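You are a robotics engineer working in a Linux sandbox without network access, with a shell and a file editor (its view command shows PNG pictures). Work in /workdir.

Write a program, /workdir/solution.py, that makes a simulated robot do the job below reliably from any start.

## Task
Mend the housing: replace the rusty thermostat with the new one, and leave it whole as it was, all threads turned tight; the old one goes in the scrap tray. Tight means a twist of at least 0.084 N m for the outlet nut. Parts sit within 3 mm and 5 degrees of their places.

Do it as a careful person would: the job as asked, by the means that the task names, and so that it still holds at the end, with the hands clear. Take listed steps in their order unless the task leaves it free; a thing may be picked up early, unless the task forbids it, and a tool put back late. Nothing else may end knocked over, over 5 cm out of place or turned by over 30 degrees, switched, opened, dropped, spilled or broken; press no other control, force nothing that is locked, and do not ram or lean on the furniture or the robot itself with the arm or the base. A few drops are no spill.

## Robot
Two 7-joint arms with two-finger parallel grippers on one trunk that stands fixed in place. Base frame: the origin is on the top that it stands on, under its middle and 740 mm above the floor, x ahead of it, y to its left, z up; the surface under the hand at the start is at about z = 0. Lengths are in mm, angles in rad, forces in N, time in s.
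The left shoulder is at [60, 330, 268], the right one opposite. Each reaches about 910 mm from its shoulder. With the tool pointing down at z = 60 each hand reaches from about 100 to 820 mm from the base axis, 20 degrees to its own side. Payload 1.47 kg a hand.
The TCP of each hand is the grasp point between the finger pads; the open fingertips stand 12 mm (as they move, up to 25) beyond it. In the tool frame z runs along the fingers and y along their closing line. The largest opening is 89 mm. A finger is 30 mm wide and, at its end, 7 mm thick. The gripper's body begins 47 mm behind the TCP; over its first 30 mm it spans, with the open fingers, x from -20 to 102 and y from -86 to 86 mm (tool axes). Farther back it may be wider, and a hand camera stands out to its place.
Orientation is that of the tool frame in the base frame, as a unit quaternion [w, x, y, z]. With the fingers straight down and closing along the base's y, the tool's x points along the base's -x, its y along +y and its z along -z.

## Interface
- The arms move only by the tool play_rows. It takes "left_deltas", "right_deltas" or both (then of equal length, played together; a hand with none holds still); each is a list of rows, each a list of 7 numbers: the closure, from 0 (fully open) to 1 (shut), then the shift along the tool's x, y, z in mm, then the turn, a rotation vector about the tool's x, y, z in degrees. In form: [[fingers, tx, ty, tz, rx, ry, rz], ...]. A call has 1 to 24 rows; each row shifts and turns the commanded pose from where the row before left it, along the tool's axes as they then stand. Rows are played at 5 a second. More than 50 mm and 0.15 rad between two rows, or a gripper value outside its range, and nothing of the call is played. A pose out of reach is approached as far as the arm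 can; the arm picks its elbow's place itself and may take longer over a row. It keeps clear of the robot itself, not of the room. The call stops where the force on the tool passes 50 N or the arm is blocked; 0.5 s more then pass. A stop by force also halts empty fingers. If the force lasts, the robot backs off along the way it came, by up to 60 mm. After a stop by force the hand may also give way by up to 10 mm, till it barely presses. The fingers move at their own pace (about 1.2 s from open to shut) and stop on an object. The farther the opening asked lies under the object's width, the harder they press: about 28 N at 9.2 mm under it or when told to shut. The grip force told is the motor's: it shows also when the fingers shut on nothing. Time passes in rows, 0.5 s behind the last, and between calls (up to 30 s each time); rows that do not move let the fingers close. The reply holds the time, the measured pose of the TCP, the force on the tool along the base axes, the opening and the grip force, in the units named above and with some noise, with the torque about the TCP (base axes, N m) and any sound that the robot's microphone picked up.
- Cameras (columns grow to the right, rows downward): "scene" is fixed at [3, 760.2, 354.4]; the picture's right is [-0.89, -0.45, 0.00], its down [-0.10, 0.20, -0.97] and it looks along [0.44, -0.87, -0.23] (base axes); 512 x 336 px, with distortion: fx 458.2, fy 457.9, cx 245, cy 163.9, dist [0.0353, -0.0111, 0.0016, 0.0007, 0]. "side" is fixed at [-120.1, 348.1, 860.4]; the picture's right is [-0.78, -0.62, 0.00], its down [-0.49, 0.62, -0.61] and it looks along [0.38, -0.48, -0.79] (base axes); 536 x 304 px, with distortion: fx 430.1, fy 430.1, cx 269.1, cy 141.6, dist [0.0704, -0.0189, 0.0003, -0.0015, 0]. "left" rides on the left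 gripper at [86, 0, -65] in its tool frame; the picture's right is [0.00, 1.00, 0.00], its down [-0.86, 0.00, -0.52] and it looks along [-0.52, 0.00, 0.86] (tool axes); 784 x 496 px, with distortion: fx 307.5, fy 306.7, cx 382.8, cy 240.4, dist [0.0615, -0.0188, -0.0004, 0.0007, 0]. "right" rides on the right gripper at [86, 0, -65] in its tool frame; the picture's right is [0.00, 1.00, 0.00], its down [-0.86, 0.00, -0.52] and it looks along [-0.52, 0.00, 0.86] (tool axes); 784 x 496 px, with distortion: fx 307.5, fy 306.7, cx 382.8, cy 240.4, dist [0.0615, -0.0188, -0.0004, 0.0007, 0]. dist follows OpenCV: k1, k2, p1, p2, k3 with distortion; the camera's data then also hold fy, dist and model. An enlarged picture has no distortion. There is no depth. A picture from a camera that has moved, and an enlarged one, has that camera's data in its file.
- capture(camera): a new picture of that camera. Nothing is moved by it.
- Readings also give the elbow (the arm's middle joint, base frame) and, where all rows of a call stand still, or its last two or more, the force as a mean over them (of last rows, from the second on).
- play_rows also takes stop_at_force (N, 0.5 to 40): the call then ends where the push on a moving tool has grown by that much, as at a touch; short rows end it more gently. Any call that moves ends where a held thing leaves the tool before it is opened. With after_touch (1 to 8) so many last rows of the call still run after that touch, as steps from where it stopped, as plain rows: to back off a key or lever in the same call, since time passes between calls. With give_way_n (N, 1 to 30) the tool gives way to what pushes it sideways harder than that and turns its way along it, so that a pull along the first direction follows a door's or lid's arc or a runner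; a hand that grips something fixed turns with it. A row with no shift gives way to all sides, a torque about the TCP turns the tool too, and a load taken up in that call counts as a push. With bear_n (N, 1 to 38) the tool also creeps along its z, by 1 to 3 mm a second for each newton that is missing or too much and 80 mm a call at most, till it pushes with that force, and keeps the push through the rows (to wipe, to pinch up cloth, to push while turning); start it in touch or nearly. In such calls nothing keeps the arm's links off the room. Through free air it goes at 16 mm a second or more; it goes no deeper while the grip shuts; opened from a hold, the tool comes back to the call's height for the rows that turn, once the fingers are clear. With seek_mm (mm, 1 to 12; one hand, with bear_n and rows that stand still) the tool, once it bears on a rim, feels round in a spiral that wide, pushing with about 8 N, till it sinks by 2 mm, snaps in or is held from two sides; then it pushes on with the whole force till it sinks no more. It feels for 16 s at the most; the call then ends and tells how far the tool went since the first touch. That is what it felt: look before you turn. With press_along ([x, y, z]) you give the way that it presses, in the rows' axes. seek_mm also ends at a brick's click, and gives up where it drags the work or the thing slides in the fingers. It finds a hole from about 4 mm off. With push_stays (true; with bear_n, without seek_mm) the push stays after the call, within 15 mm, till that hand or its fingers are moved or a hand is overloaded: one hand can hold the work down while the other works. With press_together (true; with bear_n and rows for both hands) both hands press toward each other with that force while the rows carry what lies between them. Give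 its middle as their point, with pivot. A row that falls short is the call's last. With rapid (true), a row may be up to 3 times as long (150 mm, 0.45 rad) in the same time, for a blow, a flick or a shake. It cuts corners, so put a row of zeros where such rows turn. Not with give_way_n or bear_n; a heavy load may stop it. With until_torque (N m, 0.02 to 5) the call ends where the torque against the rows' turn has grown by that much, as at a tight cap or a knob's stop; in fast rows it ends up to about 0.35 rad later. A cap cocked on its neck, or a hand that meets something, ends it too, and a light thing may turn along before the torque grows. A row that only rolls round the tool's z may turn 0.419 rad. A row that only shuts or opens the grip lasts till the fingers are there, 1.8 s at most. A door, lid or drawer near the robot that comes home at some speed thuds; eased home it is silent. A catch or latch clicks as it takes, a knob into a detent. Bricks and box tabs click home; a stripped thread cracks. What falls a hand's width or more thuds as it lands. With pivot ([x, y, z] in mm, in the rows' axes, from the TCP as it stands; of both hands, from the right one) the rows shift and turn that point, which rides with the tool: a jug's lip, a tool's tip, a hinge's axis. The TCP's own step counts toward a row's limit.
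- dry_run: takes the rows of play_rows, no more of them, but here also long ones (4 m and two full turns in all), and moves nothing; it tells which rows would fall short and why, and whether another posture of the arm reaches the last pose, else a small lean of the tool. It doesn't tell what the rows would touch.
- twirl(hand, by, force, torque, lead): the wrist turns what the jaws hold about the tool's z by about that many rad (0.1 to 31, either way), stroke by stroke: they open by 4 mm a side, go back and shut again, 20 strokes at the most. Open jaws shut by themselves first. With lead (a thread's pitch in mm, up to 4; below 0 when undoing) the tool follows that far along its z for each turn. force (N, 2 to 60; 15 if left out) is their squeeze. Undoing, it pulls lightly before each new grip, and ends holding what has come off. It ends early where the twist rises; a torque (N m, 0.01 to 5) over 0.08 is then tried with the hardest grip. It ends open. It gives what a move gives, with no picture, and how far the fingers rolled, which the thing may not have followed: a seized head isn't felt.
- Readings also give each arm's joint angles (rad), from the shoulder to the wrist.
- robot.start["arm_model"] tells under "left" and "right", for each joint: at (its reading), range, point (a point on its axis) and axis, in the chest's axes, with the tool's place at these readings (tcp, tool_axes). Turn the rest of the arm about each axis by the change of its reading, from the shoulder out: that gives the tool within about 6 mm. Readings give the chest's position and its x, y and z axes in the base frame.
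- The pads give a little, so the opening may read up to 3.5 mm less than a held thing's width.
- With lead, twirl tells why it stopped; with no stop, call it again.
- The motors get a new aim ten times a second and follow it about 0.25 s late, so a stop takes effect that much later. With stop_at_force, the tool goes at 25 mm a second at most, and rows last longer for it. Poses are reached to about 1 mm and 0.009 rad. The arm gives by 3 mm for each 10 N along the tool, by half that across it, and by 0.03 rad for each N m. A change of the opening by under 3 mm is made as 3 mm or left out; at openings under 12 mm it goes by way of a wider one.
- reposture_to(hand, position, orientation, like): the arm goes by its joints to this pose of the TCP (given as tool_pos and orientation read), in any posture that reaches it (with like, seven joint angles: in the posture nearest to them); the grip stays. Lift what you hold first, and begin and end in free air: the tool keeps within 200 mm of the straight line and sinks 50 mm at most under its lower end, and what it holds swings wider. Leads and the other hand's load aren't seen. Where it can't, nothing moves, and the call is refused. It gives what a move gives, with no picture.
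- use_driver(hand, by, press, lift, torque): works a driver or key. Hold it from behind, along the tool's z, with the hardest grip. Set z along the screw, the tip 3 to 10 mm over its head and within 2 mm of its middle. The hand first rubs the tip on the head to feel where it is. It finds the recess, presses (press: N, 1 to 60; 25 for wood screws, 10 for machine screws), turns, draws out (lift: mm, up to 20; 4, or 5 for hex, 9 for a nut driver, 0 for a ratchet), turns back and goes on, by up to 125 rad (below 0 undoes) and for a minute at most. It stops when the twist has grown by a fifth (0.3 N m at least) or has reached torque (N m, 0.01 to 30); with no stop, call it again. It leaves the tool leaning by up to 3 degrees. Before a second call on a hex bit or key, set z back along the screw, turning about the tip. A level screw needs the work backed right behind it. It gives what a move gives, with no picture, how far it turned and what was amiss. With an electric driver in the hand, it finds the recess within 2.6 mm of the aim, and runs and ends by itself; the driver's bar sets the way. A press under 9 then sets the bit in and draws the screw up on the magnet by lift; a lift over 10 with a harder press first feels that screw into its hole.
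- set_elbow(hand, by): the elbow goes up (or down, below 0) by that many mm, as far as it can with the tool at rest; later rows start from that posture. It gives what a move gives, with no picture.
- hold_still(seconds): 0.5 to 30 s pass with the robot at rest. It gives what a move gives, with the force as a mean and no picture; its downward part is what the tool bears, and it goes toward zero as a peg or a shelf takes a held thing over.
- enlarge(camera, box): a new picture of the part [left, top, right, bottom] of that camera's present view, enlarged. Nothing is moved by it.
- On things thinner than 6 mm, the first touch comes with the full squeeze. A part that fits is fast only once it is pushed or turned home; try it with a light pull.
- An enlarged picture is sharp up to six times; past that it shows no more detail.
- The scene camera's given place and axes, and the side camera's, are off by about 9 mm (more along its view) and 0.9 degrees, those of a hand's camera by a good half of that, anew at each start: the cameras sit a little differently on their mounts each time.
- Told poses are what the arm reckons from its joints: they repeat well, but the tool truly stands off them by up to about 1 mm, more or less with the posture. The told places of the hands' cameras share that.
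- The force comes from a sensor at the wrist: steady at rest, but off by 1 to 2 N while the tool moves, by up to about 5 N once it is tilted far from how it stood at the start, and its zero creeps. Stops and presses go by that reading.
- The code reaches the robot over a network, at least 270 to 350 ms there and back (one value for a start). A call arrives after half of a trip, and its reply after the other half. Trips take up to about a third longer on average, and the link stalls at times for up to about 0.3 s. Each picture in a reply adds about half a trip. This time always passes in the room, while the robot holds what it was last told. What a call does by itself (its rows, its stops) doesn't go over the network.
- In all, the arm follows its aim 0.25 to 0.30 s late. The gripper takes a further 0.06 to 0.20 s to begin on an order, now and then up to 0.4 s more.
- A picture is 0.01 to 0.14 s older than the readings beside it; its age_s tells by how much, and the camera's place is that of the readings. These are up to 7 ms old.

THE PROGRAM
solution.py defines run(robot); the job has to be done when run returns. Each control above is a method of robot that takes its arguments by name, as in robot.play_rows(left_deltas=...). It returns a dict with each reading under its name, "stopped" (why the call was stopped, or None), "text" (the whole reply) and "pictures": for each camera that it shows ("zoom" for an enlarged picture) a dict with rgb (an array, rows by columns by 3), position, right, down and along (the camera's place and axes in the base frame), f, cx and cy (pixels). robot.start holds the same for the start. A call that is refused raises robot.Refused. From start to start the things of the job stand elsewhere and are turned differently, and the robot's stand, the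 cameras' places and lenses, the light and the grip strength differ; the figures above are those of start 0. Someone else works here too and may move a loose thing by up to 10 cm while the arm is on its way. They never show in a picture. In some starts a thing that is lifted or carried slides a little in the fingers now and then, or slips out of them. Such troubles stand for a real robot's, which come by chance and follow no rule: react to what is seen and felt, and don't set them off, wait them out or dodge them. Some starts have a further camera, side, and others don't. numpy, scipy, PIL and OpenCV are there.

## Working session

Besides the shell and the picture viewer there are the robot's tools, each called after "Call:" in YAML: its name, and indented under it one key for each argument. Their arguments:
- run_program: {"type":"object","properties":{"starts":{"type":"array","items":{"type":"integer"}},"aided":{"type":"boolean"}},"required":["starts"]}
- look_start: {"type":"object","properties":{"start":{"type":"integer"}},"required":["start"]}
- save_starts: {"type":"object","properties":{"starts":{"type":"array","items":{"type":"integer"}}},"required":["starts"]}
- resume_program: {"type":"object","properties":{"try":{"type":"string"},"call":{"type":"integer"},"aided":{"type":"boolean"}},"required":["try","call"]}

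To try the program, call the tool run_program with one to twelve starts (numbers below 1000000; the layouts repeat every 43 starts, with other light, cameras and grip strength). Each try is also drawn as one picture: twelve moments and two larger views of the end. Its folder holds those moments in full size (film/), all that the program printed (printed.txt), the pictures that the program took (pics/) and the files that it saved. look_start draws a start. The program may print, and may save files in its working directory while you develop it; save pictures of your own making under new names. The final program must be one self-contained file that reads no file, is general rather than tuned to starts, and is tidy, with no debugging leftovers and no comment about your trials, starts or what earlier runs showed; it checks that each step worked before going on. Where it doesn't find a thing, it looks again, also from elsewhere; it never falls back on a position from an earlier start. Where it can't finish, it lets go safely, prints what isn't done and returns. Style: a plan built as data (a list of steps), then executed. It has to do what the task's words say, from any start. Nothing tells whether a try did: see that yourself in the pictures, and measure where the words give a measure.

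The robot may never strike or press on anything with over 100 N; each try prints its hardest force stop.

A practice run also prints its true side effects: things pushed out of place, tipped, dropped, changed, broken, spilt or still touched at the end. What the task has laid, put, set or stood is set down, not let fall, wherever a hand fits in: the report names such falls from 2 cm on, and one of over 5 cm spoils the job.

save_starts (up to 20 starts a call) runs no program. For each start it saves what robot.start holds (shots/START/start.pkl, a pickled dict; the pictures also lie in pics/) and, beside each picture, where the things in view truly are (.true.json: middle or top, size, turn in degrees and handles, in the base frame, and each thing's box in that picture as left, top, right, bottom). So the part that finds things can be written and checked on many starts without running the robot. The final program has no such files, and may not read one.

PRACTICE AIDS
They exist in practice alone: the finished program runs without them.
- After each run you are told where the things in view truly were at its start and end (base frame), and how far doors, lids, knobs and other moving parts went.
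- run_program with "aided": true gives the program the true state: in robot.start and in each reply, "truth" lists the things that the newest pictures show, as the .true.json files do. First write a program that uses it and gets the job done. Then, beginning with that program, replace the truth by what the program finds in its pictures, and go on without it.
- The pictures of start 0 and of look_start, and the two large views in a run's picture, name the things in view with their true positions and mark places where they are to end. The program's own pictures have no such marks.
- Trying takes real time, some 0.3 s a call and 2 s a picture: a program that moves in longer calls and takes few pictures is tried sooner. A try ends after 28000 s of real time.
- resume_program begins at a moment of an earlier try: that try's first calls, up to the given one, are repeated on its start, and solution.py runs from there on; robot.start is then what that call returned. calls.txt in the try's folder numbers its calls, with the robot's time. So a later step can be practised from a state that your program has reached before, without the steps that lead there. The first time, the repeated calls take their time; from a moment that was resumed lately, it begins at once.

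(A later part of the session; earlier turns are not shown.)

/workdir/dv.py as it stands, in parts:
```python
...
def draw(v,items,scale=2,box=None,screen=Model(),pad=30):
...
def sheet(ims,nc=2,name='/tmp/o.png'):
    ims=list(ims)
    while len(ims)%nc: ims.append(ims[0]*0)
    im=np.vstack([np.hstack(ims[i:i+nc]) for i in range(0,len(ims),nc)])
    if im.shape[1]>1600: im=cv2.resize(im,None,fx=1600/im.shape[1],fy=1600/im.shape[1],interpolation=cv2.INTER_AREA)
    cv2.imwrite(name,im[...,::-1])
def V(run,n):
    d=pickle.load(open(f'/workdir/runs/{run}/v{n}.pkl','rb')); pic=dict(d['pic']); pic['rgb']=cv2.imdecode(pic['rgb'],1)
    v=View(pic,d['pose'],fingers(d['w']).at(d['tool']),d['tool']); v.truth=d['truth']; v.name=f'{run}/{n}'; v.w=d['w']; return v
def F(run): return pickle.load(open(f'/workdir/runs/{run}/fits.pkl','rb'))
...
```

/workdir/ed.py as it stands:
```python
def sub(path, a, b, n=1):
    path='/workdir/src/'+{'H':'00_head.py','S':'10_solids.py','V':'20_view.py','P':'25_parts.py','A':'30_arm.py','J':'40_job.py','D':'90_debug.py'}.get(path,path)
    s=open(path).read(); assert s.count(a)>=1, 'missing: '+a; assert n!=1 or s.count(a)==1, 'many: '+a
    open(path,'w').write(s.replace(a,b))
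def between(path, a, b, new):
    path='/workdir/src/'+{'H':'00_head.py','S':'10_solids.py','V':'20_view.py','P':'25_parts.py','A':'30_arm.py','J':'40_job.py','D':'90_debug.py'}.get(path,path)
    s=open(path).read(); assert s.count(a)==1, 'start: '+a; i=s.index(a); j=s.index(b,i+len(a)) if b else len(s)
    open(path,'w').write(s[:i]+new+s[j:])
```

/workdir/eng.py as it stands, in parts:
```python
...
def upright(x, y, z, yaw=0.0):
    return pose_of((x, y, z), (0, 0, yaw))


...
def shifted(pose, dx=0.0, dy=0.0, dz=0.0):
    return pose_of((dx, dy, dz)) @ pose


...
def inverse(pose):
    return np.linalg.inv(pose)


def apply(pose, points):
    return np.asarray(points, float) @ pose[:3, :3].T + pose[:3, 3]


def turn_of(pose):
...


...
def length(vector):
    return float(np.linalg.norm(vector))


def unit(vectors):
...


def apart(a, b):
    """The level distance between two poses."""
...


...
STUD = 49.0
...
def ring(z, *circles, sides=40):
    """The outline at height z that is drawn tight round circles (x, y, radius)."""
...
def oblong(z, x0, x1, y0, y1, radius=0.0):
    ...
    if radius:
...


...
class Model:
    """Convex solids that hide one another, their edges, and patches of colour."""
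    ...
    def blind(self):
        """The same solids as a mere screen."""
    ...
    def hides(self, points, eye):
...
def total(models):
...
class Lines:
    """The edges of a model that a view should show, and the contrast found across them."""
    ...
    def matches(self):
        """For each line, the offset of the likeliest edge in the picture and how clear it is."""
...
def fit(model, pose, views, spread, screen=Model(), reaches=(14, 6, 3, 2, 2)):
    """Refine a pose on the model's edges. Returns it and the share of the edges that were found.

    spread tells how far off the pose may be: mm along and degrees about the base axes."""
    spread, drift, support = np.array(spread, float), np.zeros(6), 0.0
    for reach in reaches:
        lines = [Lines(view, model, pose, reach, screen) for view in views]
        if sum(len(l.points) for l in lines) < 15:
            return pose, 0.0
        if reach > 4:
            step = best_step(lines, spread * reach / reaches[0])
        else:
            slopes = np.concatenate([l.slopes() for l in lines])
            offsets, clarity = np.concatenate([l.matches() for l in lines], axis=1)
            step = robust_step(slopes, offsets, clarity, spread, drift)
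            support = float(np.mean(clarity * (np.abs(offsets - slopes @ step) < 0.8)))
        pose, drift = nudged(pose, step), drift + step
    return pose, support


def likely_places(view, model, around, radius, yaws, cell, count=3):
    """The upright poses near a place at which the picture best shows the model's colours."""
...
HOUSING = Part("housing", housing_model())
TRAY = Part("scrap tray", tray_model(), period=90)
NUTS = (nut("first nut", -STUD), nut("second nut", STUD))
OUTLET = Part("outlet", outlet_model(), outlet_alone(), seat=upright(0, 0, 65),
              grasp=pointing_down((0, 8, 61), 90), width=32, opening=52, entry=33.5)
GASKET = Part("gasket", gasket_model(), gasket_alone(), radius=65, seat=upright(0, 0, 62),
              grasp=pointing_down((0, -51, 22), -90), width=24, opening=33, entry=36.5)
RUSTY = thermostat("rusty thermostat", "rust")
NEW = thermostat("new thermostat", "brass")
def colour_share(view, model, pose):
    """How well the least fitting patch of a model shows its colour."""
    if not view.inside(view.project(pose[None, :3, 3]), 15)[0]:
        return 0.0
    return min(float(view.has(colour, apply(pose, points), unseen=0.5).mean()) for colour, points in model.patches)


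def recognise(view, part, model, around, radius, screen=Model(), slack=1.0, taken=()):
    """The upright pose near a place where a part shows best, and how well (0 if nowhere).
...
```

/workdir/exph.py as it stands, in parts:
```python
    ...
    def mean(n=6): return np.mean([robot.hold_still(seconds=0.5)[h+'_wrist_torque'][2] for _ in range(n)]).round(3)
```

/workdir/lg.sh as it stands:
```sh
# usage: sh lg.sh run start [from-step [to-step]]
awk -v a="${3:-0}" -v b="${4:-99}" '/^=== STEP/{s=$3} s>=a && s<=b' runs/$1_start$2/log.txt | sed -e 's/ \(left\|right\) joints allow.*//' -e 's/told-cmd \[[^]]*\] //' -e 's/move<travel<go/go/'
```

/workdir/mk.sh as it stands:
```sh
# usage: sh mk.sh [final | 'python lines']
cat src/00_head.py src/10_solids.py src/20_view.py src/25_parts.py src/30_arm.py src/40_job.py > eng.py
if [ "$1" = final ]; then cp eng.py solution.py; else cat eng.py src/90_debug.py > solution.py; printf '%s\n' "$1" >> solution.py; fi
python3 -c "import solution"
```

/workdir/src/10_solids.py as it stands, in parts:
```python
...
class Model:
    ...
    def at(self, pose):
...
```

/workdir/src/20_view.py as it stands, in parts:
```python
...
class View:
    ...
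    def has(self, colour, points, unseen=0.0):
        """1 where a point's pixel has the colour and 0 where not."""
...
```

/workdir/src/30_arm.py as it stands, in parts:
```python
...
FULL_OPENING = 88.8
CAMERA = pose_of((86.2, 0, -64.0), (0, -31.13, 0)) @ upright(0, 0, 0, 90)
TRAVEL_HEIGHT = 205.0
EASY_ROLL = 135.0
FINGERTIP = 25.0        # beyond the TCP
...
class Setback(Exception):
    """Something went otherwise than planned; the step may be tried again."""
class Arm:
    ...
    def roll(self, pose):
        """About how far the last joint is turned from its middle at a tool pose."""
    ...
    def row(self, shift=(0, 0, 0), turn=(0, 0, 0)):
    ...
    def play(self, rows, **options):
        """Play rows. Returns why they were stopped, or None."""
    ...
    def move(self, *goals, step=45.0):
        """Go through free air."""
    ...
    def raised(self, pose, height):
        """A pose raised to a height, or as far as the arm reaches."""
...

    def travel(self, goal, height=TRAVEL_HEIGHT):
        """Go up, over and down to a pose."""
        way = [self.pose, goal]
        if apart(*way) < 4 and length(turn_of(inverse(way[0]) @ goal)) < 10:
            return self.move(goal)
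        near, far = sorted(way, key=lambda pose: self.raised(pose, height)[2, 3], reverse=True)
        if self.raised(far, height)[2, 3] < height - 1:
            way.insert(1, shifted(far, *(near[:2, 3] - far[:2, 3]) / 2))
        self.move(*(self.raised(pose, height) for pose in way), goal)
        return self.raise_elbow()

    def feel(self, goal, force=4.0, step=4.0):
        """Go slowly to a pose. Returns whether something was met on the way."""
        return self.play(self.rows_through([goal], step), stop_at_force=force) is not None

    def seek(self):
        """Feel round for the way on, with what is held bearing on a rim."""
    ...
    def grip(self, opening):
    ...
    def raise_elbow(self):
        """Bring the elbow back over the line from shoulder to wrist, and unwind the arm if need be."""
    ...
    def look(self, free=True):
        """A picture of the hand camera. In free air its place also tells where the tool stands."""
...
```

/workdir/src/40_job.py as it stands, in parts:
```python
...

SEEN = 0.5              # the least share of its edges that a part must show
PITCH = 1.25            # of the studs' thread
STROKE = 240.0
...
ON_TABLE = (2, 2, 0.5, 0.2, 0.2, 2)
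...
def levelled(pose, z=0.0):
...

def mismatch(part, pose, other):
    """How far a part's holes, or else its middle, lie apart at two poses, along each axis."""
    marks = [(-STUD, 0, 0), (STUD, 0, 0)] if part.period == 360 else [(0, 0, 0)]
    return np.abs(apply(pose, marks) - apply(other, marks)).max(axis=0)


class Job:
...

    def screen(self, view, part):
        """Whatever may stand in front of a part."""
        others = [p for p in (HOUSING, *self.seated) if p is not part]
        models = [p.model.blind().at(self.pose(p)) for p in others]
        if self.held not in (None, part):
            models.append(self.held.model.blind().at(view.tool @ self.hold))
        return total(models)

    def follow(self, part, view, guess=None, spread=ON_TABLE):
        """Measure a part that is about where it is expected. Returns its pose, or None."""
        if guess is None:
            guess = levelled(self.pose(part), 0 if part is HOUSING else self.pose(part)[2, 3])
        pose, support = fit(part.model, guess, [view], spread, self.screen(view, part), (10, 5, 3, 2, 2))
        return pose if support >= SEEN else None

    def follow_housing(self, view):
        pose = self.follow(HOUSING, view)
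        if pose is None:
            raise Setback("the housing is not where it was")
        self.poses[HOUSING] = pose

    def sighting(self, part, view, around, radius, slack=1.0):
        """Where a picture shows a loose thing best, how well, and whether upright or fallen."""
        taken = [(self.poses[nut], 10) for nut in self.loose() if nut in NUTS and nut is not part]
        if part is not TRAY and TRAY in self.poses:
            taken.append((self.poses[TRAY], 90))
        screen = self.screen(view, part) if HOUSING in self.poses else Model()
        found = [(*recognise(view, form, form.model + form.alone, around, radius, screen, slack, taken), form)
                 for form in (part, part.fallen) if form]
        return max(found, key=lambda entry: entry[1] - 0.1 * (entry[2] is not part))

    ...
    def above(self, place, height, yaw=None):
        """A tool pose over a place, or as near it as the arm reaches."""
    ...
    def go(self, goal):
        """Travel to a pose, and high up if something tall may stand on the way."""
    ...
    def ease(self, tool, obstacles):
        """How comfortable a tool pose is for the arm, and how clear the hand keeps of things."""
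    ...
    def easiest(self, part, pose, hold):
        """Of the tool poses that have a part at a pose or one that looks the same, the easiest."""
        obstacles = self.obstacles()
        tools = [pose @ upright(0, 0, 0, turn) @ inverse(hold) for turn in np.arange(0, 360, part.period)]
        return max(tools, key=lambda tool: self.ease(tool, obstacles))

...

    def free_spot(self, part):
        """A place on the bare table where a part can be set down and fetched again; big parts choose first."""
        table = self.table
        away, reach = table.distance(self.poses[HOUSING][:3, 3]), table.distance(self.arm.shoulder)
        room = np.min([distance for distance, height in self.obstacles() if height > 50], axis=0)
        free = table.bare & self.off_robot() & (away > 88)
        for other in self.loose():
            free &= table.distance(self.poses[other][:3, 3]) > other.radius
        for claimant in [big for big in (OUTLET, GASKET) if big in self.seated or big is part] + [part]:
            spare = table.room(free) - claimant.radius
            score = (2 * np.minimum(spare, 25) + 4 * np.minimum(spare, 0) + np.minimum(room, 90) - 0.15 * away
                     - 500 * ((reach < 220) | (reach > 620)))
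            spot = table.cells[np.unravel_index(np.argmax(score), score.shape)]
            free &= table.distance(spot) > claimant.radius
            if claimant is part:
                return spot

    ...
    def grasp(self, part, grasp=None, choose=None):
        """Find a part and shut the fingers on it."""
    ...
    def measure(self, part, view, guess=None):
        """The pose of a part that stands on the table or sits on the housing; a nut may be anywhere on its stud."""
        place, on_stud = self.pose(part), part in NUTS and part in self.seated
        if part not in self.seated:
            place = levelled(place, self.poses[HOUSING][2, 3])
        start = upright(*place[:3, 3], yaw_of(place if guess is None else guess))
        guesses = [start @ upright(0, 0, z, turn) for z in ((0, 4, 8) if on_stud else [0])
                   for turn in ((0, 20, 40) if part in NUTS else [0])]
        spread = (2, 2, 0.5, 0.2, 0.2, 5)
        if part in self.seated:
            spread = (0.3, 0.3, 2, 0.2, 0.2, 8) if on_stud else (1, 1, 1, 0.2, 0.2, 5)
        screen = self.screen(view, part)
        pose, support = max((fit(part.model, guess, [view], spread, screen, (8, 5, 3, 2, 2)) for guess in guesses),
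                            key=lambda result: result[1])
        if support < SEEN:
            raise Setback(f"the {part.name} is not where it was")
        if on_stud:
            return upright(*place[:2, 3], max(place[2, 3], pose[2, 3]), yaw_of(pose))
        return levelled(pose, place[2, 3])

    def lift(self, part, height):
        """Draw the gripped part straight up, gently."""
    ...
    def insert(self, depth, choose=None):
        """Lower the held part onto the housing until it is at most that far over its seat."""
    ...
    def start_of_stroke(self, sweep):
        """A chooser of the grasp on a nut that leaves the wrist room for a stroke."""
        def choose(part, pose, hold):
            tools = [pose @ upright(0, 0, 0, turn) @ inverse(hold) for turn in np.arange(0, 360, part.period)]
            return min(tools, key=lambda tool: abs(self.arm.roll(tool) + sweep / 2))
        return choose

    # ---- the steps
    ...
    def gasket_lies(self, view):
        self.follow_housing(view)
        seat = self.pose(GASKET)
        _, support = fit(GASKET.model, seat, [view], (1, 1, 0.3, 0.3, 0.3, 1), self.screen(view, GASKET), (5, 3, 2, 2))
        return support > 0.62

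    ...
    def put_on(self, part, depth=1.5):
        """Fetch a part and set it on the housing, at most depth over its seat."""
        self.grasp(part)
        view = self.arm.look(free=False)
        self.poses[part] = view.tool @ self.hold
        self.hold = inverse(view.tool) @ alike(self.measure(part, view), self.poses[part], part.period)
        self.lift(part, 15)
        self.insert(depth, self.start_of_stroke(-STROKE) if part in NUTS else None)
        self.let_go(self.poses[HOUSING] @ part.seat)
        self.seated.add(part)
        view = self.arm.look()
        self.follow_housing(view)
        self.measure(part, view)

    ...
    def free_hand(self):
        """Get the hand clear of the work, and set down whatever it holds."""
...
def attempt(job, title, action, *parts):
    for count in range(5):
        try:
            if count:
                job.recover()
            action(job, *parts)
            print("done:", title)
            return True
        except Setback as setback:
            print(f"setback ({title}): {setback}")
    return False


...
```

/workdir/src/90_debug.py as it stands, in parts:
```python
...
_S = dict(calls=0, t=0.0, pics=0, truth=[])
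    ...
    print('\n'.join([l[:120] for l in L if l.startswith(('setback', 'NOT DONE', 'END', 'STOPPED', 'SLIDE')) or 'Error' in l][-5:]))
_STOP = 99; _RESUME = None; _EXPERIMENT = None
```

```bash
cd /workdir && cat > t4.py <<'E'
from dv import *
import re,sys,random
from multiprocessing import Pool
ALL={p.name:p for p in (HOUSING,TRAY,*NUTS,OUTLET,GASKET,RUSTY,NEW)}
def sups(model,pose,v,scr):
    l=Lines(v,model,pose,2,scr)
    if len(l.points)<15: return [0,0,0]
    o,c=l.matches(); o=np.abs(o)
    return [np.mean(c*(o<0.8)),np.mean(c*np.clip(1.6-o,0,1)),np.mean(c*(o<1.3))]
def job(s):
    run=f'021_start{s}'; out=[]; best={}; rnd=np.random.default_rng(s)
    for x in F(run):
        if x[1] in ALL and (x[:2] not in best or x[3]>best[x[:2]][3]): best[x[:2]]=x
    for n,name,p,sup,p0 in best.values():
        if name=='housing' or sup<0.35 or p[2,3]>5: continue
        v=V(run,n); m=ALL[name].model
        out.append((name.split()[-1],1,*sups(m,p,v,Model())))
        for k in range(3):
            a=rnd.uniform(0,6.28); r=rnd.uniform(12,40)
            q,_=fit(m,shifted(p,r*np.cos(a),r*np.sin(a)),[v],(2,2,.5,.2,.2,5),Model(),(8,5,3,2,2))
            if apart(p,q)>2: out.append((name.split()[-1],0,*sups(m,q,v,Model())))
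    return out
with Pool(4) as P: R=sum(P.map(job,(7,22,27,29,32,14,16,17,28,20,31,48)),[])
for name in sorted({r[0] for r in R}):
    t=np.array([r[2:] for r in R if r[0]==name and r[1]]); f_=np.array([r[2:] for r in R if r[0]==name and not r[1]])
    print(name,len(t),'true min',t.min(0),'p10',np.percentile(t,10,axis=0),'false max',f_.max(0),'p95',np.percentile(f_,95,axis=0))
E
nproc; time python3 t4.py
```

```text
2
gasket 24 true min [0.66 0.68 0.69] p10 [0.68 0.72 0.74] false max [0.2  0.24 0.28] p95 [0.18 0.19 0.21]
nut 62 true min [0.41 0.53 0.6 ] p10 [0.53 0.63 0.69] false max [0.43 0.52 0.6 ] p95 [0.19 0.24 0.27]
outlet 24 true min [0.74 0.79 0.82] p10 [0.79 0.85 0.88] false max [0.26 0.31 0.36] p95 [0.17 0.21 0.24]
thermostat 30 true min [0.48 0.66 0.73] p10 [0.62 0.7  0.75] false max [0.35 0.36 0.39] p95 [0.18 0.23 0.26]
tray 18 true min [0.5  0.64 0.66] p10 [0.81 0.84 0.89] false max [0.92 0.94 0.95] p95 [0.66 0.7  0.74]
real	0m25.523s
user	0m48.837s
sys	0m0.525s
```

```bash
cd /workdir && python3 - <<'E'
from ed import *
sub('V','support = float(np.mean(clarity * (np.abs(offsets - slopes @ step) < 0.8)))','support = float(np.mean(clarity * np.clip(1.6 - np.abs(offsets - slopes @ step), 0, 1)))')
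E
sh mk.sh ''; cat > t5.py <<'E'
from dv import *
import re,sys,glob
from multiprocessing import Pool
KEY={'first nut':'nut','new thermostat':'new','fallen new thermostat':'new','outlet':'water outlet','gasket':'gasket'}
def job(s):
    run=f'021_start{s}'; out=[]
    ns=sorted(int(p.split('/v')[-1][:-4]) for p in glob.glob(f'runs/{run}/v*.pkl'))
    views=[v for v in (V(run,n) for n in ns if n>10) if v.tool[2,3]>200][::2]
    for v in views:
        tray=[q['centre'] for q in v.truth if 'tray' in q['name'] and 'centre' in q]
        for part in (NUTS[0],NEW,NEW.fallen,OUTLET,GASKET):
            T=[q for q in v.truth if KEY[part.name] in q['name'] and 'centre' in q]
            model=part.model+part.alone
            for place in likely_places(v,model,v.tool[:2,3],250,[0] if part.round else np.arange(0,360,7.5),2.5 if part.radius<30 else 4):
                if tray and length(place[:2,3]-tray[0][:2])<90: continue
                turns=np.arange(0,part.period,20) if part.round else [0]
                pose,_=max([fit(model,place@upright(0,0,0,t),[v],(5,5,2,.2,.2,6),Model(),(14,6,3)) for t in turns],key=lambda r:r[1])
                pose,sup=fit(model,pose,[v],(1,1,1,.2,.2,3),Model(),(5,3,2,2))
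                score=sup*min(1,colour_share(v,model,pose)/.45)
                d=min([length(pose[:2,3]-q['centre'][:2]) for q in T]+[999])
                q=min(T,key=lambda q:length(pose[:2,3]-q['centre'][:2])) if T else None
                out.append((part.name,v.name,round(score,2),round(d),pose[:2,3].round(),q and (q['centre'][2],q['tilt']),round(length(pose[:3,3]-v.eye))))
    return out
with Pool(2) as P: R=sum(P.map(job,(7,22,27,29,32,14,16,17,28,20,31,48)),[])
pickle.dump(R,open('/tmp/R5.pkl','wb'))
for name in KEY:
    lim=22 if name in ('outlet','gasket') else 8
    t=sorted(r[2] for r in R if r[0]==name and r[3]<lim and r[5][0]<45 and r[6]<330); f_=sorted([r for r in R if r[0]==name and r[3]>30],key=lambda r:-r[2])
    print(name,len(t),np.percentile(t,[0,5,25,50]),'false',[(r[1][9:],r[2],r[4].tolist()) for r in f_[:4]])
E
time python3 t5.py
```

```text
first nut 78 [0.   0.62 0.73 0.81] false [('17/326', 0.68, [577.0, 5.0]), ('31/552', 0.65, [560.0, -29.0]), ('29/314', 0.63, [208.0, -74.0]), ('20/783', 0.63, [444.0, 4.0])]
new thermostat 49 [0.   0.   0.63 0.86] false [('27/270', 0.52, [458.0, -17.0]), ('7/161', 0.42, [798.0, 17.0]), ('48/16', 0.41, [308.0, -197.0]), ('20/397', 0.39, [791.0, 99.0])]
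fallen new thermostat 48 [0.   0.09 0.4  0.48] false [('27/270', 0.75, [459.0, -17.0]), ('14/177', 0.69, [255.0, 104.0]), ('20/92', 0.64, [511.0, 126.0]), ('7/345', 0.6, [489.0, 63.0])]
outlet 31 [0.12 0.14 0.17 0.79] false [('20/226', 0.42, [517.0, 34.0]), ('20/226', 0.42, [536.0, 18.0]), ('14/169', 0.38, [228.0, 23.0]), ('20/16', 0.35, [539.0, 10.0])]
gasket 34 [0.   0.   0.16 0.84] false [('27/143', 0.37, [422.0, -167.0]), ('48/308', 0.33, [133.0, 8.0]), ('28/105', 0.31, [158.0, 65.0]), ('16/151', 0.29, [338.0, -73.0])]
real	3m55.376s
user	7m33.333s
sys	0m1.604s
```

```bash
cd /workdir && cat > t6.py <<'E'
from dv import *
ims=[]
for s,n,xy in ((27,270,(459,-17)),(14,177,(255,104)),(20,92,(511,126)),(7,345,(489,63))):
    v=V(f'021_start{s}',n); m=NEW.fallen.model+NEW.fallen.alone
    p,sc=recognise(v,NEW.fallen,m,xy,12); print(sc)
    ims.append(draw(v,[(m,p if p is not None else upright(*xy,0))],pad=70))
sheet(ims,4)
E
python3 t6.py
```

```text
0.692778749377079
0.6910276736705042
0.667039372533059
0.5929818614726546
```

View /tmp/o.png

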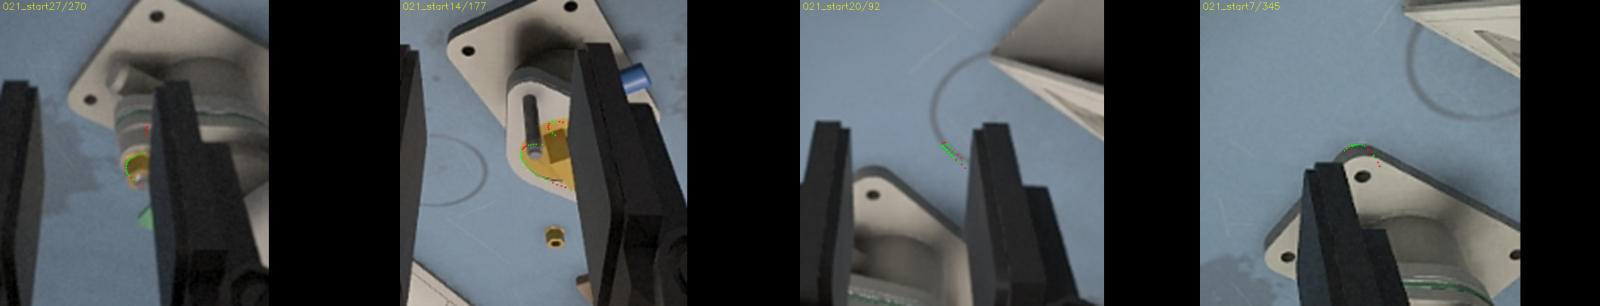

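```bash
cd /workdir && python3 - <<'E'
from ed import *
sub('P','view.has(colour, apply(pose, points), unseen=0.5)','view.has(colour, apply(pose, points))')
sub('J','''SEEN = 0.5              # the least share of its edges that a part must show
''','''SEEN = 0.55             # the least share of its edges that a part must show when it is looked for
CONFIRMED = 0.45        # and where it is expected
''')
sub('J','''    def screen(self, view, part):
        """Whatever may stand in front of a part."""
        others = [p for p in (HOUSING, *self.seated) if p is not part]
        models = [p.model.blind().at(self.pose(p)) for p in others]
        if self.held not in (None, part):
''','''    def screen(self, view, *parts):
        """Whatever may stand in front of these parts."""
        models = [p.model.blind().at(self.pose(p)) for p in (HOUSING, *self.seated) if p not in parts]
        if self.held not in (None, *parts):
''')
between('J','    def follow(self, part','    def sighting(','''    def follow(self, part, view, guess=None, spread=ON_TABLE):
        """Measure a part that is about where it is expected. Returns its pose, or None."""
        guess = levelled(self.poses[part]) if guess is None else guess
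        leads = [OUTLET] if part is HOUSING and OUTLET in self.seated else []
        model = part.model + total(lead.model.at(lead.seat) for lead in leads)
        pose, support = fit(model, guess, [view], spread, self.screen(view, part, *leads), (10, 5, 3, 2, 2))
        if leads:
            pose, _ = fit(part.model, pose, [view], np.divide(spread, 4), self.screen(view, part), (2, 2))
        return pose if support >= CONFIRMED else None

    def follow_housing(self, view):
        pose = self.follow(HOUSING, view)
        if pose is None:
            raise Setback("the housing is not where it was")
        self.poses[HOUSING] = pose

''')
sub('J','''        if support < SEEN:
            raise Setback(f"the {part.name} is not where it was")''','''        if support < CONFIRMED:
            raise Setback(f"the {part.name} is not where it was")''')
sub('J','return support > 0.62','return support > 0.66')
sub('J','self.start_of_stroke(-STROKE) if part in NUTS else None)','self.clear_view if part in NUTS else None)')
sub('J','''    def free_spot(self, part):''','''    def clear_view(self, part, pose, hold):
        """Of the same poses, the one whose camera stands farthest from the outlet's pipe."""
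        pipe = self.poses[HOUSING] @ upright(0, 90, 0)
        tools = [tool for tool in equivalents(part, pose, hold) if abs(self.arm.roll(tool)) < EASY_ROLL]
        return max(tools, key=lambda tool: apart(tool @ CAMERA, pipe))

    def free_spot(self, part):''')
sub('J','''        tools = [pose @ upright(0, 0, 0, turn) @ inverse(hold) for turn in np.arange(0, 360, part.period)]
        return max(tools, key=lambda tool: self.ease(tool, obstacles))''','''        return max(equivalents(part, pose, hold), key=lambda tool: self.ease(tool, obstacles))''')
sub('J','''        def choose(part, pose, hold):
            tools = [pose @ upright(0, 0, 0, turn) @ inverse(hold) for turn in np.arange(0, 360, part.period)]
            return min(tools, key=lambda tool: abs(self.arm.roll(tool) + sweep / 2))
        return choose
''','''        return lambda *grasp: min(equivalents(*grasp), key=lambda tool: abs(self.arm.roll(tool) + sweep / 2))
''')
sub('J','''def mismatch(''','''def equivalents(part, pose, hold):
    """The tool poses that have a held part at a pose, or at one that looks the same."""
    return [pose @ upright(0, 0, 0, turn) @ inverse(hold) for turn in np.arange(0, 360, part.period)]


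def mismatch(''')
sub('J','''        """Of the tool poses that have a part at a pose or one that looks the same, the easiest."""''','''        """Of the equivalent tool poses, the easiest."""''')
E
grep -h "fit gasket" runs/021_start*/log.txt | head -0
for s in 7 22 27 29 32 14 16 17 28 20 31 48; do echo $s $(sh lg.sh 021 $s 6 6 | grep "fit gasket" | sed 's/.*sup \([0-9.]*\).*/\1/'); done; sh lg.sh 021 27 8 9 | grep "=== STEP"
```

```text
7 0.44 0.60 0.68 0.68
22 0.49 0.53 0.55 0.58 0.76 0.75
27 0.46 0.70 0.68
29 0.64 0.76
32 0.47 0.46 0.68 0.80
14 0.47 0.60 0.58 0.57 0.58 0.73 0.71
16 0.44 0.54 0.56 0.54 0.66 0.65
17 0.43 0.56 0.54 0.56 0.64 0.69
28 0.50 0.51 0.47 0.64 0.71
20 0.45 0.56 0.57 0.50 0.70 0.72
31 0.44 0.63 0.68
48 0.40 0.54 0.58 0.62 0.64 0.62
=== STEP 8 put the rusty thermostat in the scrap tray after call 115 t 333.3 cpu 20
=== STEP 9 seat the new thermostat after call 135 t 367.6 cpu 21
```

```bash
cd /workdir && sh mk.sh '' && cat > t7.py <<'E'
from dv import *
import re
ims=[]
for s in (7,22,27,29,32,14,16,17,28,20,31,48):
    run=f'021_start{s}'; L=open(f'runs/{run}/log.txt').read(); FF=F(run)
    calls={int(m[1]):int(m[2]) for m in re.finditer(r'=== STEP (\d+) .* after call (\d+)',L)}
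    out=[]
    for n,name,p,sup,p0 in FF:
        if name=='gasket' and calls[6]<n<calls[7]:
            v=V(run,n); H=[x for x in FF if x[0]==n and x[1]=='housing'][0][2]
            g=[q for q in v.truth if 'gasket' in q['name']]; O=v.tool@inverse(OUTLET.grasp)
            scr=HOUSING.model.blind().at(H)+OUTLET.model.blind().at(O)
            a=fit(GASKET.model,H@GASKET.seat,[v],(1,1,.3,.3,.3,1),scr,(5,3,2,2))[1]
            b=fit(GASKET.model,shifted(O,dz=-3),[v],(1,1,1,.3,.3,1),scr,(5,3,2,2))[1]
            pts=apply(H@GASKET.seat,np.r_[ring(3,(0,0,33),(-STUD,0,9),(STUD,0,9),sides=48),oblong(3,-9,9,-57,-43)])
            pts=pts[~scr.hides(pts,v.eye)]; c=v.has('green',pts,unseen=np.nan)
            out.append(f"z{g[0]['centre'][2]:.0f}/t{g[0]['tilt']} {a:.2f} {b:.2f} g{np.nanmean(c):.2f}" if g else '?')
            if s in (22,48) and len(out) in (2,5): ims.append(draw(v,[(GASKET.model,H@GASKET.seat)],screen=scr,pad=50))
    print(s,' | '.join(out))
sheet(ims,4)
E
python3 t7.py
```

```text
7 z75/t0 0.48 0.95 g1.00 | z68/t10 0.68 0.51 g1.00 | z68/t10 0.72 0.44 g1.00 | z64/t0 0.80 0.14 g1.00
22 z75/t0 0.57 0.80 g0.79 | z71/t6 0.67 0.68 g0.92 | z70/t6 0.68 0.67 g0.92 | z70/t7 0.70 0.66 g0.92 | z64/t0 0.85 0.49 g0.80 | z64/t0 0.80 0.66 g0.92
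27 z72/t4 0.52 0.70 g0.86 | z68/t9 0.73 0.38 g0.86 | z64/t0 0.79 0.56 g1.00
29 z64/t0 0.77 0.68 g0.88 | z64/t0 0.81 0.55 g1.00
32 z74/t0 0.55 0.83 g1.00 | z70/t6 0.60 0.68 g0.91 | z64/t0 0.77 0.65 g0.83 | z64/t0 0.83 0.61 g0.92
14 z75/t1 0.51 0.87 g0.75 | z70/t8 0.63 0.69 g0.94 | z68/t10 0.67 0.60 g0.88 | z68/t10 0.66 0.39 g0.88 | z68/t10 0.66 0.60 g0.88 | z64/t0 0.82 0.60 g0.88 | z64/t0 0.80 0.56 g0.96
16 z75/t0 0.49 0.75 g0.85 | z68/t10 0.58 0.57 g0.79 | z68/t10 0.61 0.57 g0.77 | z68/t10 0.61 0.55 g0.85 | z64/t0 0.75 0.41 g0.75 | z64/t0 0.75 0.56 g0.93
17 z75/t0 0.49 0.88 g0.80 | z69/t8 0.64 0.38 g0.73 | z68/t10 0.64 0.39 g0.80 | z68/t10 0.66 0.62 g0.73 | z64/t0 0.74 0.38 g0.87 | z64/t0 0.77 0.55 g1.00
28 z68/t10 0.60 0.31 g1.00 | z68/t10 0.62 0.37 g1.00 | z68/t10 0.61 0.36 g1.00 | z64/t0 0.78 0.42 g0.92 | z64/t0 0.78 0.10 g0.96
20 z75/t0 0.53 0.84 g0.63 | z70/t6 0.64 0.66 g0.79 | z70/t7 0.64 0.61 g0.79 | z68/t9 0.62 0.36 g0.79 | z64/t0 0.80 0.61 g0.79 | z64/t0 0.78 0.61 g0.96
31 z75/t0 0.52 0.88 g0.67 | z68/t9 0.70 0.70 g0.72 | z64/t0 0.80 0.63 g0.96
48 z76/t0 0.48 0.91 g0.85 | z69/t8 0.67 0.50 g1.00 | z68/t10 0.67 0.49 g1.00 | z68/t10 0.70 0.50 g1.00 | z64/t0 0.78 0.48 g1.00 | z64/t0 0.78 0.29 g1.00
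```

View /tmp/o.png

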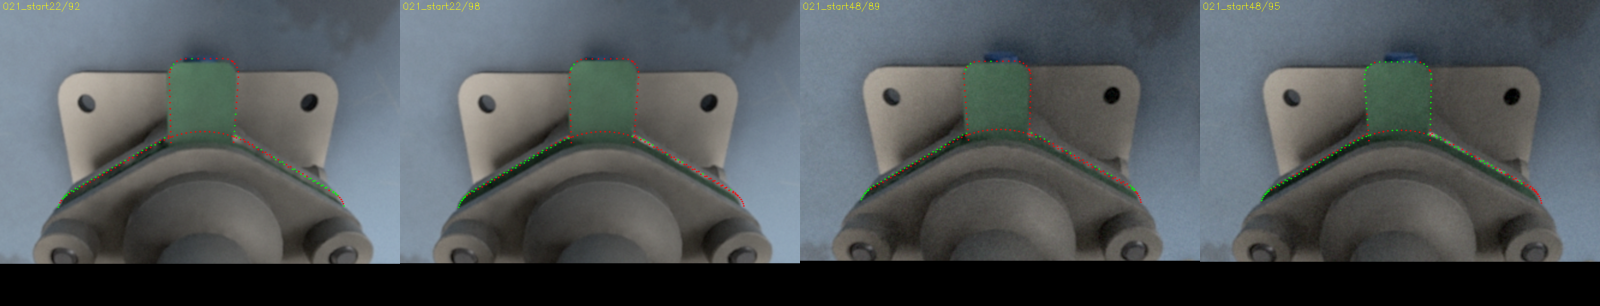

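```bash
cd /workdir && python3 - <<'E'
from ed import *
sub('J','return support > 0.66','return support > 0.73')
sub('D','''_STOP = 99;''','''def _drop(job, speed=(0, 0, 0)):
    """Let the held thing fall while the hand moves at that speed (mm a row, base axes)."""
    arm = job.arm; local = np.array(speed, float) @ arm.command[:3, :3]; rows = [arm.row(local)] * 2
    arm.opening = min(job.held.width + 14, FULL_OPENING); rows += [arm.row(local)] * 3 + [arm.row()] * 2
    arm.play(rows); arm.grip(0)
def _tr(job, key):
    v = job.arm.look(); return v, [(t['centre'], t['yaw'], t['tilt'], t['size']) for t in _S['truth'] if key in t['name'] and 'centre' in t]
_STOP = 99;''')
E
cat > x1.py <<'E'
def _EXPERIMENT(job):
    rnd = np.random.default_rng(3); out = sys.__stdout__
    for part, key, n in ((NUTS[0], 'nut', 4), (NUTS[1], 'nut', 4), (GASKET, 'gasket', 4), (OUTLET, 'water', 4)):
        for i in range(n):
            try:
                job.grasp(part); job.lift(part, 15); h = [205, 120, 205, 205][i]
                job.arm.move(job.arm.raised(job.arm.pose, h)); p0 = job.pose(part)[:3, 3]
                to = unit(np.array([330., -130, 0]) - p0 * (1, 1, 0)) * [0, 0, 10, 25][i]
                _drop(job, to); job.poses[part] = levelled(job.pose(part)); job.held = None
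                job.arm.move(job.arm.raised(job.arm.pose, 260)); v, t = _tr(job, key); print(part.name, p0, v.n, t, file=out)
            except Setback as e: print('setback', e, file=out); break
E
sh mk.sh "$(cat x1.py)
_RESUME=('/workdir/runs/021_start27/state9.pkl', 9)"
```

```text
(no output)
```

Call:
resume_program:
  try: "021_start27"
  call: 135
  aided: true

```text
start 27: the program ran to its end; ended at 550 s after 106 calls; force stops 0; side effects: none; picture: runs/031_start27/film.png
truly, at the start (base frame, mm): new thermostat middle [270.0, 205.0, 21.0], turned -133.0 degrees; outlet gasket middle [450.0, 18.0, 64.0], turned 0.0 degrees; water outlet middle [450.0, 46.0, 102.0], turned 0.0 degrees; outlet nut middle [401.0, 30.0, 90.0], turned 0.0 degrees; outlet nut middle [499.0, 30.0, 90.0], turned 0.0 degrees; scrap tray top [770.0, 60.0, 4.0], turned 0.0 degrees; thermostat leaflet middle [564.0, 272.0, 133.0], turned -7.0 degrees; thermostat housing middle [450.0, 26.0, 49.0], turned 0.0 degrees; spares board middle [160.0, 40.0, 17.0], turned 0.0 degrees
truly, at the end (base frame, mm): new thermostat middle [270.0, 205.0, 21.0], turned -133.0 degrees; outlet gasket middle [393.0, -103.0, 6.0], turned -64.0 degrees; water outlet middle [304.0, -102.0, 37.0], turned 108.0 degrees; outlet nut middle [575.0, -136.0, 7.0], turned -46.0 degrees; outlet nut middle [324.0, 78.0, 5.0], turned 178.0 degrees; scrap tray top [770.0, 60.0, 4.0], turned 0.0 degrees; thermostat housing middle [450.0, 26.0, 49.0], turned 0.0 degrees; spares board middle [160.0, 40.0, 17.0], turned 0.0 degrees; thermostat leaflet middle [564.0, 272.0, 133.0], turned -7.0 degrees
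setback the first nut is not where it was
second nut [323.67 115.08 178.51] 152 [([355.0, -9.0, 5.0], -100.0, 0, [13.0, 15.0, 10.0]), ([324.0, 115.0, 5.0], -156.0, 0, [13.0, 15.0, 10.0])]
second nut [354.12  -8.28  93.51] 166 [([356.0, -9.0, 5.0], -89.0, 0, [13.0, 15.0, 10.0]), ([324.0, 115.0, 5.0], -156.0, 0, [13.0, 15.0, 10.0])]
second nut [323.28 115.95 178.51] 179 [([356.0, -9.0, 5.0], -89.0, 0, [13.0, 15.0, 10.0]), ([324.0, 78.0, 5.0], 178.0, 0, [13.0, 15.0, 10.0])]
second nut [354.75  -7.92 178.51] 192 [([575.0, -136.0, 7.0], -46.0, 90, [13.0, 15.0, 10.0]), ([324.0, 78.0, 5.0], 178.0, 0, [13.0, 15.0, 10.0])]
gasket [ 475.07 -145.08  179.61] 206 [([431.0, -181.0, 2.0], -15.0, 180, [122.0, 96.0, 3.0])]
gasket [ 428.   -192.69   94.81] 221 [([434.0, -162.0, 2.0], -15.0, 180, [122.0, 96.0, 3.0])]
gasket [ 431.36 -173.58  178.81] 235 [([393.0, -103.0, 6.0], -64.0, 5, [122.0, 96.0, 3.0])]
setback the right arm fell short of its goal
setback the right arm fell short of its goal
END 549.5 241 pics 25 cpu 5.755485217
```

```bash
cd /workdir && sh lc.sh 031 27 0 99 'nut' | sed 's/ | model [^|]* 0\.[0-3][0-9]//g' | cut -c1-260 | head -8; tail -12 runs/031_start27/log.txt | cut -c1-330; python3 - <<'E'
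from dv import *
sheet([V('031_start27',n).rgb for n in (192,206,221,235)])
E
```

```text
371.8 #136 go<locate [300.1 20.9 205.0 y-152.0 t0.0] F [-0.1, -0.2, 0.6] w 24.0
 #137 <nut[300 20 5] -120 0> <nut[324 114 5] -133 0>  | model [299.7 21.0 0.3 y38.2 t0.0] 0.72
375.4 #138 go<grasp [299.6 21.0 51.5 y-111.8 t0.0] F [-0.2, -0.2, 0.1] w 24.0
 #139 <nut[355 -9 5] -100 0> <nut[324 114 5] -133 0>  | first nut [298.7 21.0 0.6 y38.1 t0.0] 0.02 | first nut [298.9 21.5 0.6 y58.7 t0.0] 0.02 | first nut [299.2 21.6 0.6 y78.3 t0.0] 0.02
378.5 #140 go<locate [323.6 114.6 205.0 y-112.0 t0.0] F [-0.1, -0.2, 0.2] w 24.0
 #141 <nut[355 -9 5] -100 0> <nut[324 114 5] -133 0>  | model [355.1 -8.4 0.1 y-1.8 t0.0] 0.77 | model [323.4 114.3 0.4 y-4.5 t0.0] 0.82
382.4 #142 go<grasp [323.5 114.3 51.5 y-154.5 t0.0] F [-0.2, -0.4, 0.7] w 24.0
       #235 look err [-0.74  0.1  -1.4   0.1   0.05  0.  ] <new thermostat [270.0, 205.0, 21.0] -133.0 0> <outlet gasket [393.0, -103.0, 6.0] -64.0 5> <water outlet [305.0, -99.0, 37.0] 106.0 0> <outlet nut [575.0, -136.0, 7.0] -46.0 90> <outlet nut [324.0, 78.0, 5.0] 178.0 0> <rusty thermostat [735.0, 25.0, 25.0] 28.0 0> <therm
 539.6 #236 r move<travel<go<locate<grasp  [385.5 -153.8 205.0 y78.5 t0.0] told-cmd [ 0.06 -0.13 -1.99] F [-0.5, -0.5, 0.5] Tz 0.0 w 32.8 q3,7 10 127
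       #237 look err [-0.24  0.08 -1.87  0.    0.24  0.19] <new thermostat [270.0, 205.0, 21.0] -133.0 0> <outlet gasket [393.0, -103.0, 6.0] -64.0 5> <water outlet [305.0, -99.0, 37.0] 106.0 0> <outlet nut [575.0, -136.0, 7.0] -46.0 90> <outlet nut [324.0, 78.0, 5.0] 178.0 0> <rusty thermostat [735.0, 25.0, 25.0] 28.0 0> <therm
           fit model [403.2 -96.5 2.3 y-64.4 t0.2] sup 0.76 moved [-0.02 -0.08  0.21]
           fit model [400.4 -113.8 1.7 y146.1 t0.0] sup 0.16 moved [-0.44 -0.11  0.13]
           fit model [390.2 -92.2 -0.5 y30.1 t0.0] sup 0.22 moved [-0.28 -0.85 -0.42]
 545.7 #238 r move<travel<go<grasp         [357.2 -118.4 67.0 y-154.5 t0.0] told-cmd [0.97 1.02 0.32] F [1.2, 0.5, 3.8] Tz -0.05 w 32.8 q3,7 -3 10
       #239 look err [1.26 0.91 0.77 0.04 0.04 0.18] <new thermostat [270.0, 205.0, 21.0] -133.0 0> <outlet gasket [393.0, -102.0, 6.0] -65.0 5> <water outlet [307.0, -99.0, 36.0] 107.0 0> <outlet nut [575.0, -136.0, 7.0] -46.0 90> <outlet nut [324.0, 78.0, 5.0] 178.0 0> <thermostat housing [450.0, 26.0, 49.0] 0.0 0>
           fit gasket [403.5 -96.5 2.8 y-65.0 t0.1] sup 0.45 moved [ 0.32 -0.09  2.21]
 547.5 #240 r move<grasp<<module>          [357.3 -118.1 59.6 y-155.1 t0.0] told-cmd [1.66 4.58 8.43] F [-6.6, 2.1, 22.3] Tz -0.02 w 35.2 q3,7 -2 9
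 549.5 #241 r move<travel<go<locate<grasp  [320.1 -94.5 205.0 y-154.3 t0.0] told-cmd [ -2.98  -2.06 -11.39] F [-0.3, -0.8, 0.5] Tz 0.01 w 52.0 q3,7 3 17
END 549.5 241 pics 25 cpu 5.755485217
```

View /tmp/o.png

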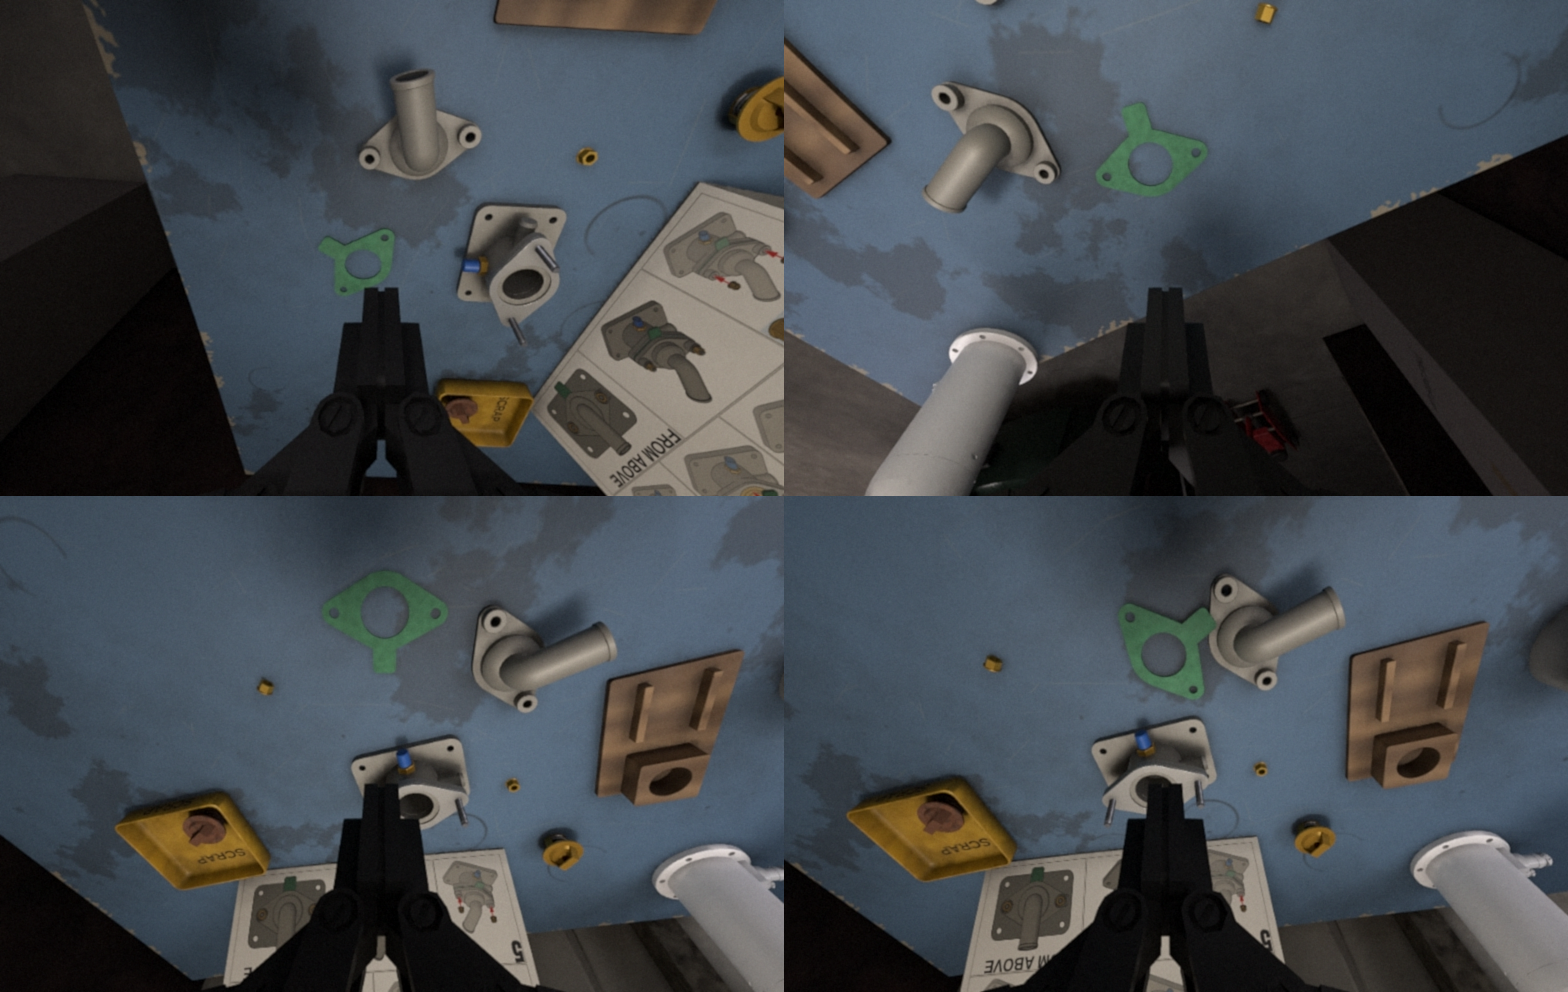

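```bash
cd /workdir && python3 - <<'E'
from ed import *
between('A','    def travel(self','    def feel(','''    def travel(self, goal, height=TRAVEL_HEIGHT):
        """Go up, over and down to a pose; near the table the last stretch is felt."""
        way = [self.pose, goal]
        if apart(*way) < 4 and length(turn_of(inverse(way[0]) @ goal)) < 10:
            way = []
        else:
            near, far = sorted(way, key=lambda pose: self.raised(pose, height)[2, 3], reverse=True)
            if self.raised(far, height)[2, 3] < height - 1:
                way.insert(1, shifted(far, *(near[:2, 3] - far[:2, 3]) / 2))
        low = goal[2, 3] < FELT_HEIGHT
        self.move(*(self.raised(pose, height) for pose in way), self.raised(goal, min(FELT_HEIGHT, goal[2, 3] + 50)))
        self.raise_elbow()
        if low and self.feel(goal, 12, step=10):
            raise Setback(f"the {self.side} hand met something on its way down")

''')
sub('A','EASY_ROLL = 135.0','FELT_HEIGHT = 160.0\nEASY_ROLL = 135.0')
sub('J','for count in range(5):\n        try:','for count in range(8):\n        try:')
E
cat > x1.py <<'E'
def _EXPERIMENT(job):
    rnd = np.random.default_rng(3); out = sys.__stdout__; part = OUTLET
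    job.put_on(NEW) if 0 else None
    for h, sp in ((100, 0), (205, 0), (205, 0), (205, 10), (205, 20), (205, 30), (205, 40)):
        for k in range(3):
            try: job.grasp(part); break
            except Setback as e: print('setback', e, file=out); job.free_hand()
        else: return
        job.lift(part, 15)
        job.go(job.above((330, -150), 205)); job.arm.move(shifted(job.arm.pose, dz=h - 205)); p0 = job.pose(part)[:3, 3]
        _drop(job, unit(np.array([1., 0.1, 0])) * sp * 0.5); job.poses[part] = levelled(job.pose(part)); job.held = None
        job.arm.move(job.arm.raised(job.arm.pose, 260)); v, t = _tr(job, 'water'); print(h, sp, p0, v.n, t, file=out)
        if t and t[0][2] > 10: break
E
sh mk.sh "$(cat x1.py)
_RESUME=('/workdir/runs/021_start27/state9.pkl', 9)"
```

```text
(no output)
```

Call:
resume_program:
  try: "021_start27"
  call: 135
  aided: true

```text
start 27: the program ran to its end; ended at 435 s after 37 calls; force stops 0; side effects: none; picture: runs/032_start27/film.png
truly, at the start (base frame, mm): new thermostat middle [270.0, 205.0, 21.0], turned -133.0 degrees; outlet gasket middle [450.0, 18.0, 64.0], turned 0.0 degrees; water outlet middle [450.0, 46.0, 102.0], turned 0.0 degrees; outlet nut middle [401.0, 30.0, 90.0], turned 0.0 degrees; outlet nut middle [499.0, 30.0, 90.0], turned 0.0 degrees; scrap tray top [770.0, 60.0, 4.0], turned 0.0 degrees; thermostat leaflet middle [564.0, 272.0, 133.0], turned -7.0 degrees; thermostat housing middle [450.0, 26.0, 49.0], turned 0.0 degrees; spares board middle [160.0, 40.0, 17.0], turned 0.0 degrees
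truly, at the end (base frame, mm): new thermostat middle [270.0, 205.0, 21.0], turned -133.0 degrees; outlet gasket middle [469.0, -156.0, 2.0], turned -30.0 degrees; water outlet middle [482.0, -95.0, 26.0], turned 121.0 degrees; outlet nut middle [300.0, 20.0, 5.0], turned -120.0 degrees; outlet nut middle [324.0, 114.0, 5.0], turned -133.0 degrees; rusty thermostat middle [735.0, 25.0, 25.0], turned 28.0 degrees; scrap tray top [770.0, 60.0, 4.0], turned 0.0 degrees; thermostat housing middle [450.0, 27.0, 49.0], turned 1.0 degrees; spares board middle [160.0, 40.0, 17.0], turned 0.0 degrees; thermostat leaflet middle [564.0, 272.0, 133.0], turned -7.0 degrees
setback the outlet is not where it was
100 0 [ 337.48 -147.29   39.02] 157 [([348.0, -140.0, 37.0], 114.0, 0, [122.0, 103.0, 73.0])]
205 0 [ 337.31 -146.74  143.98] 172 [([482.0, -95.0, 26.0], 121.0, 142, [122.0, 103.0, 73.0])]
END 434.0 172 pics 8 cpu 3.080956136
```

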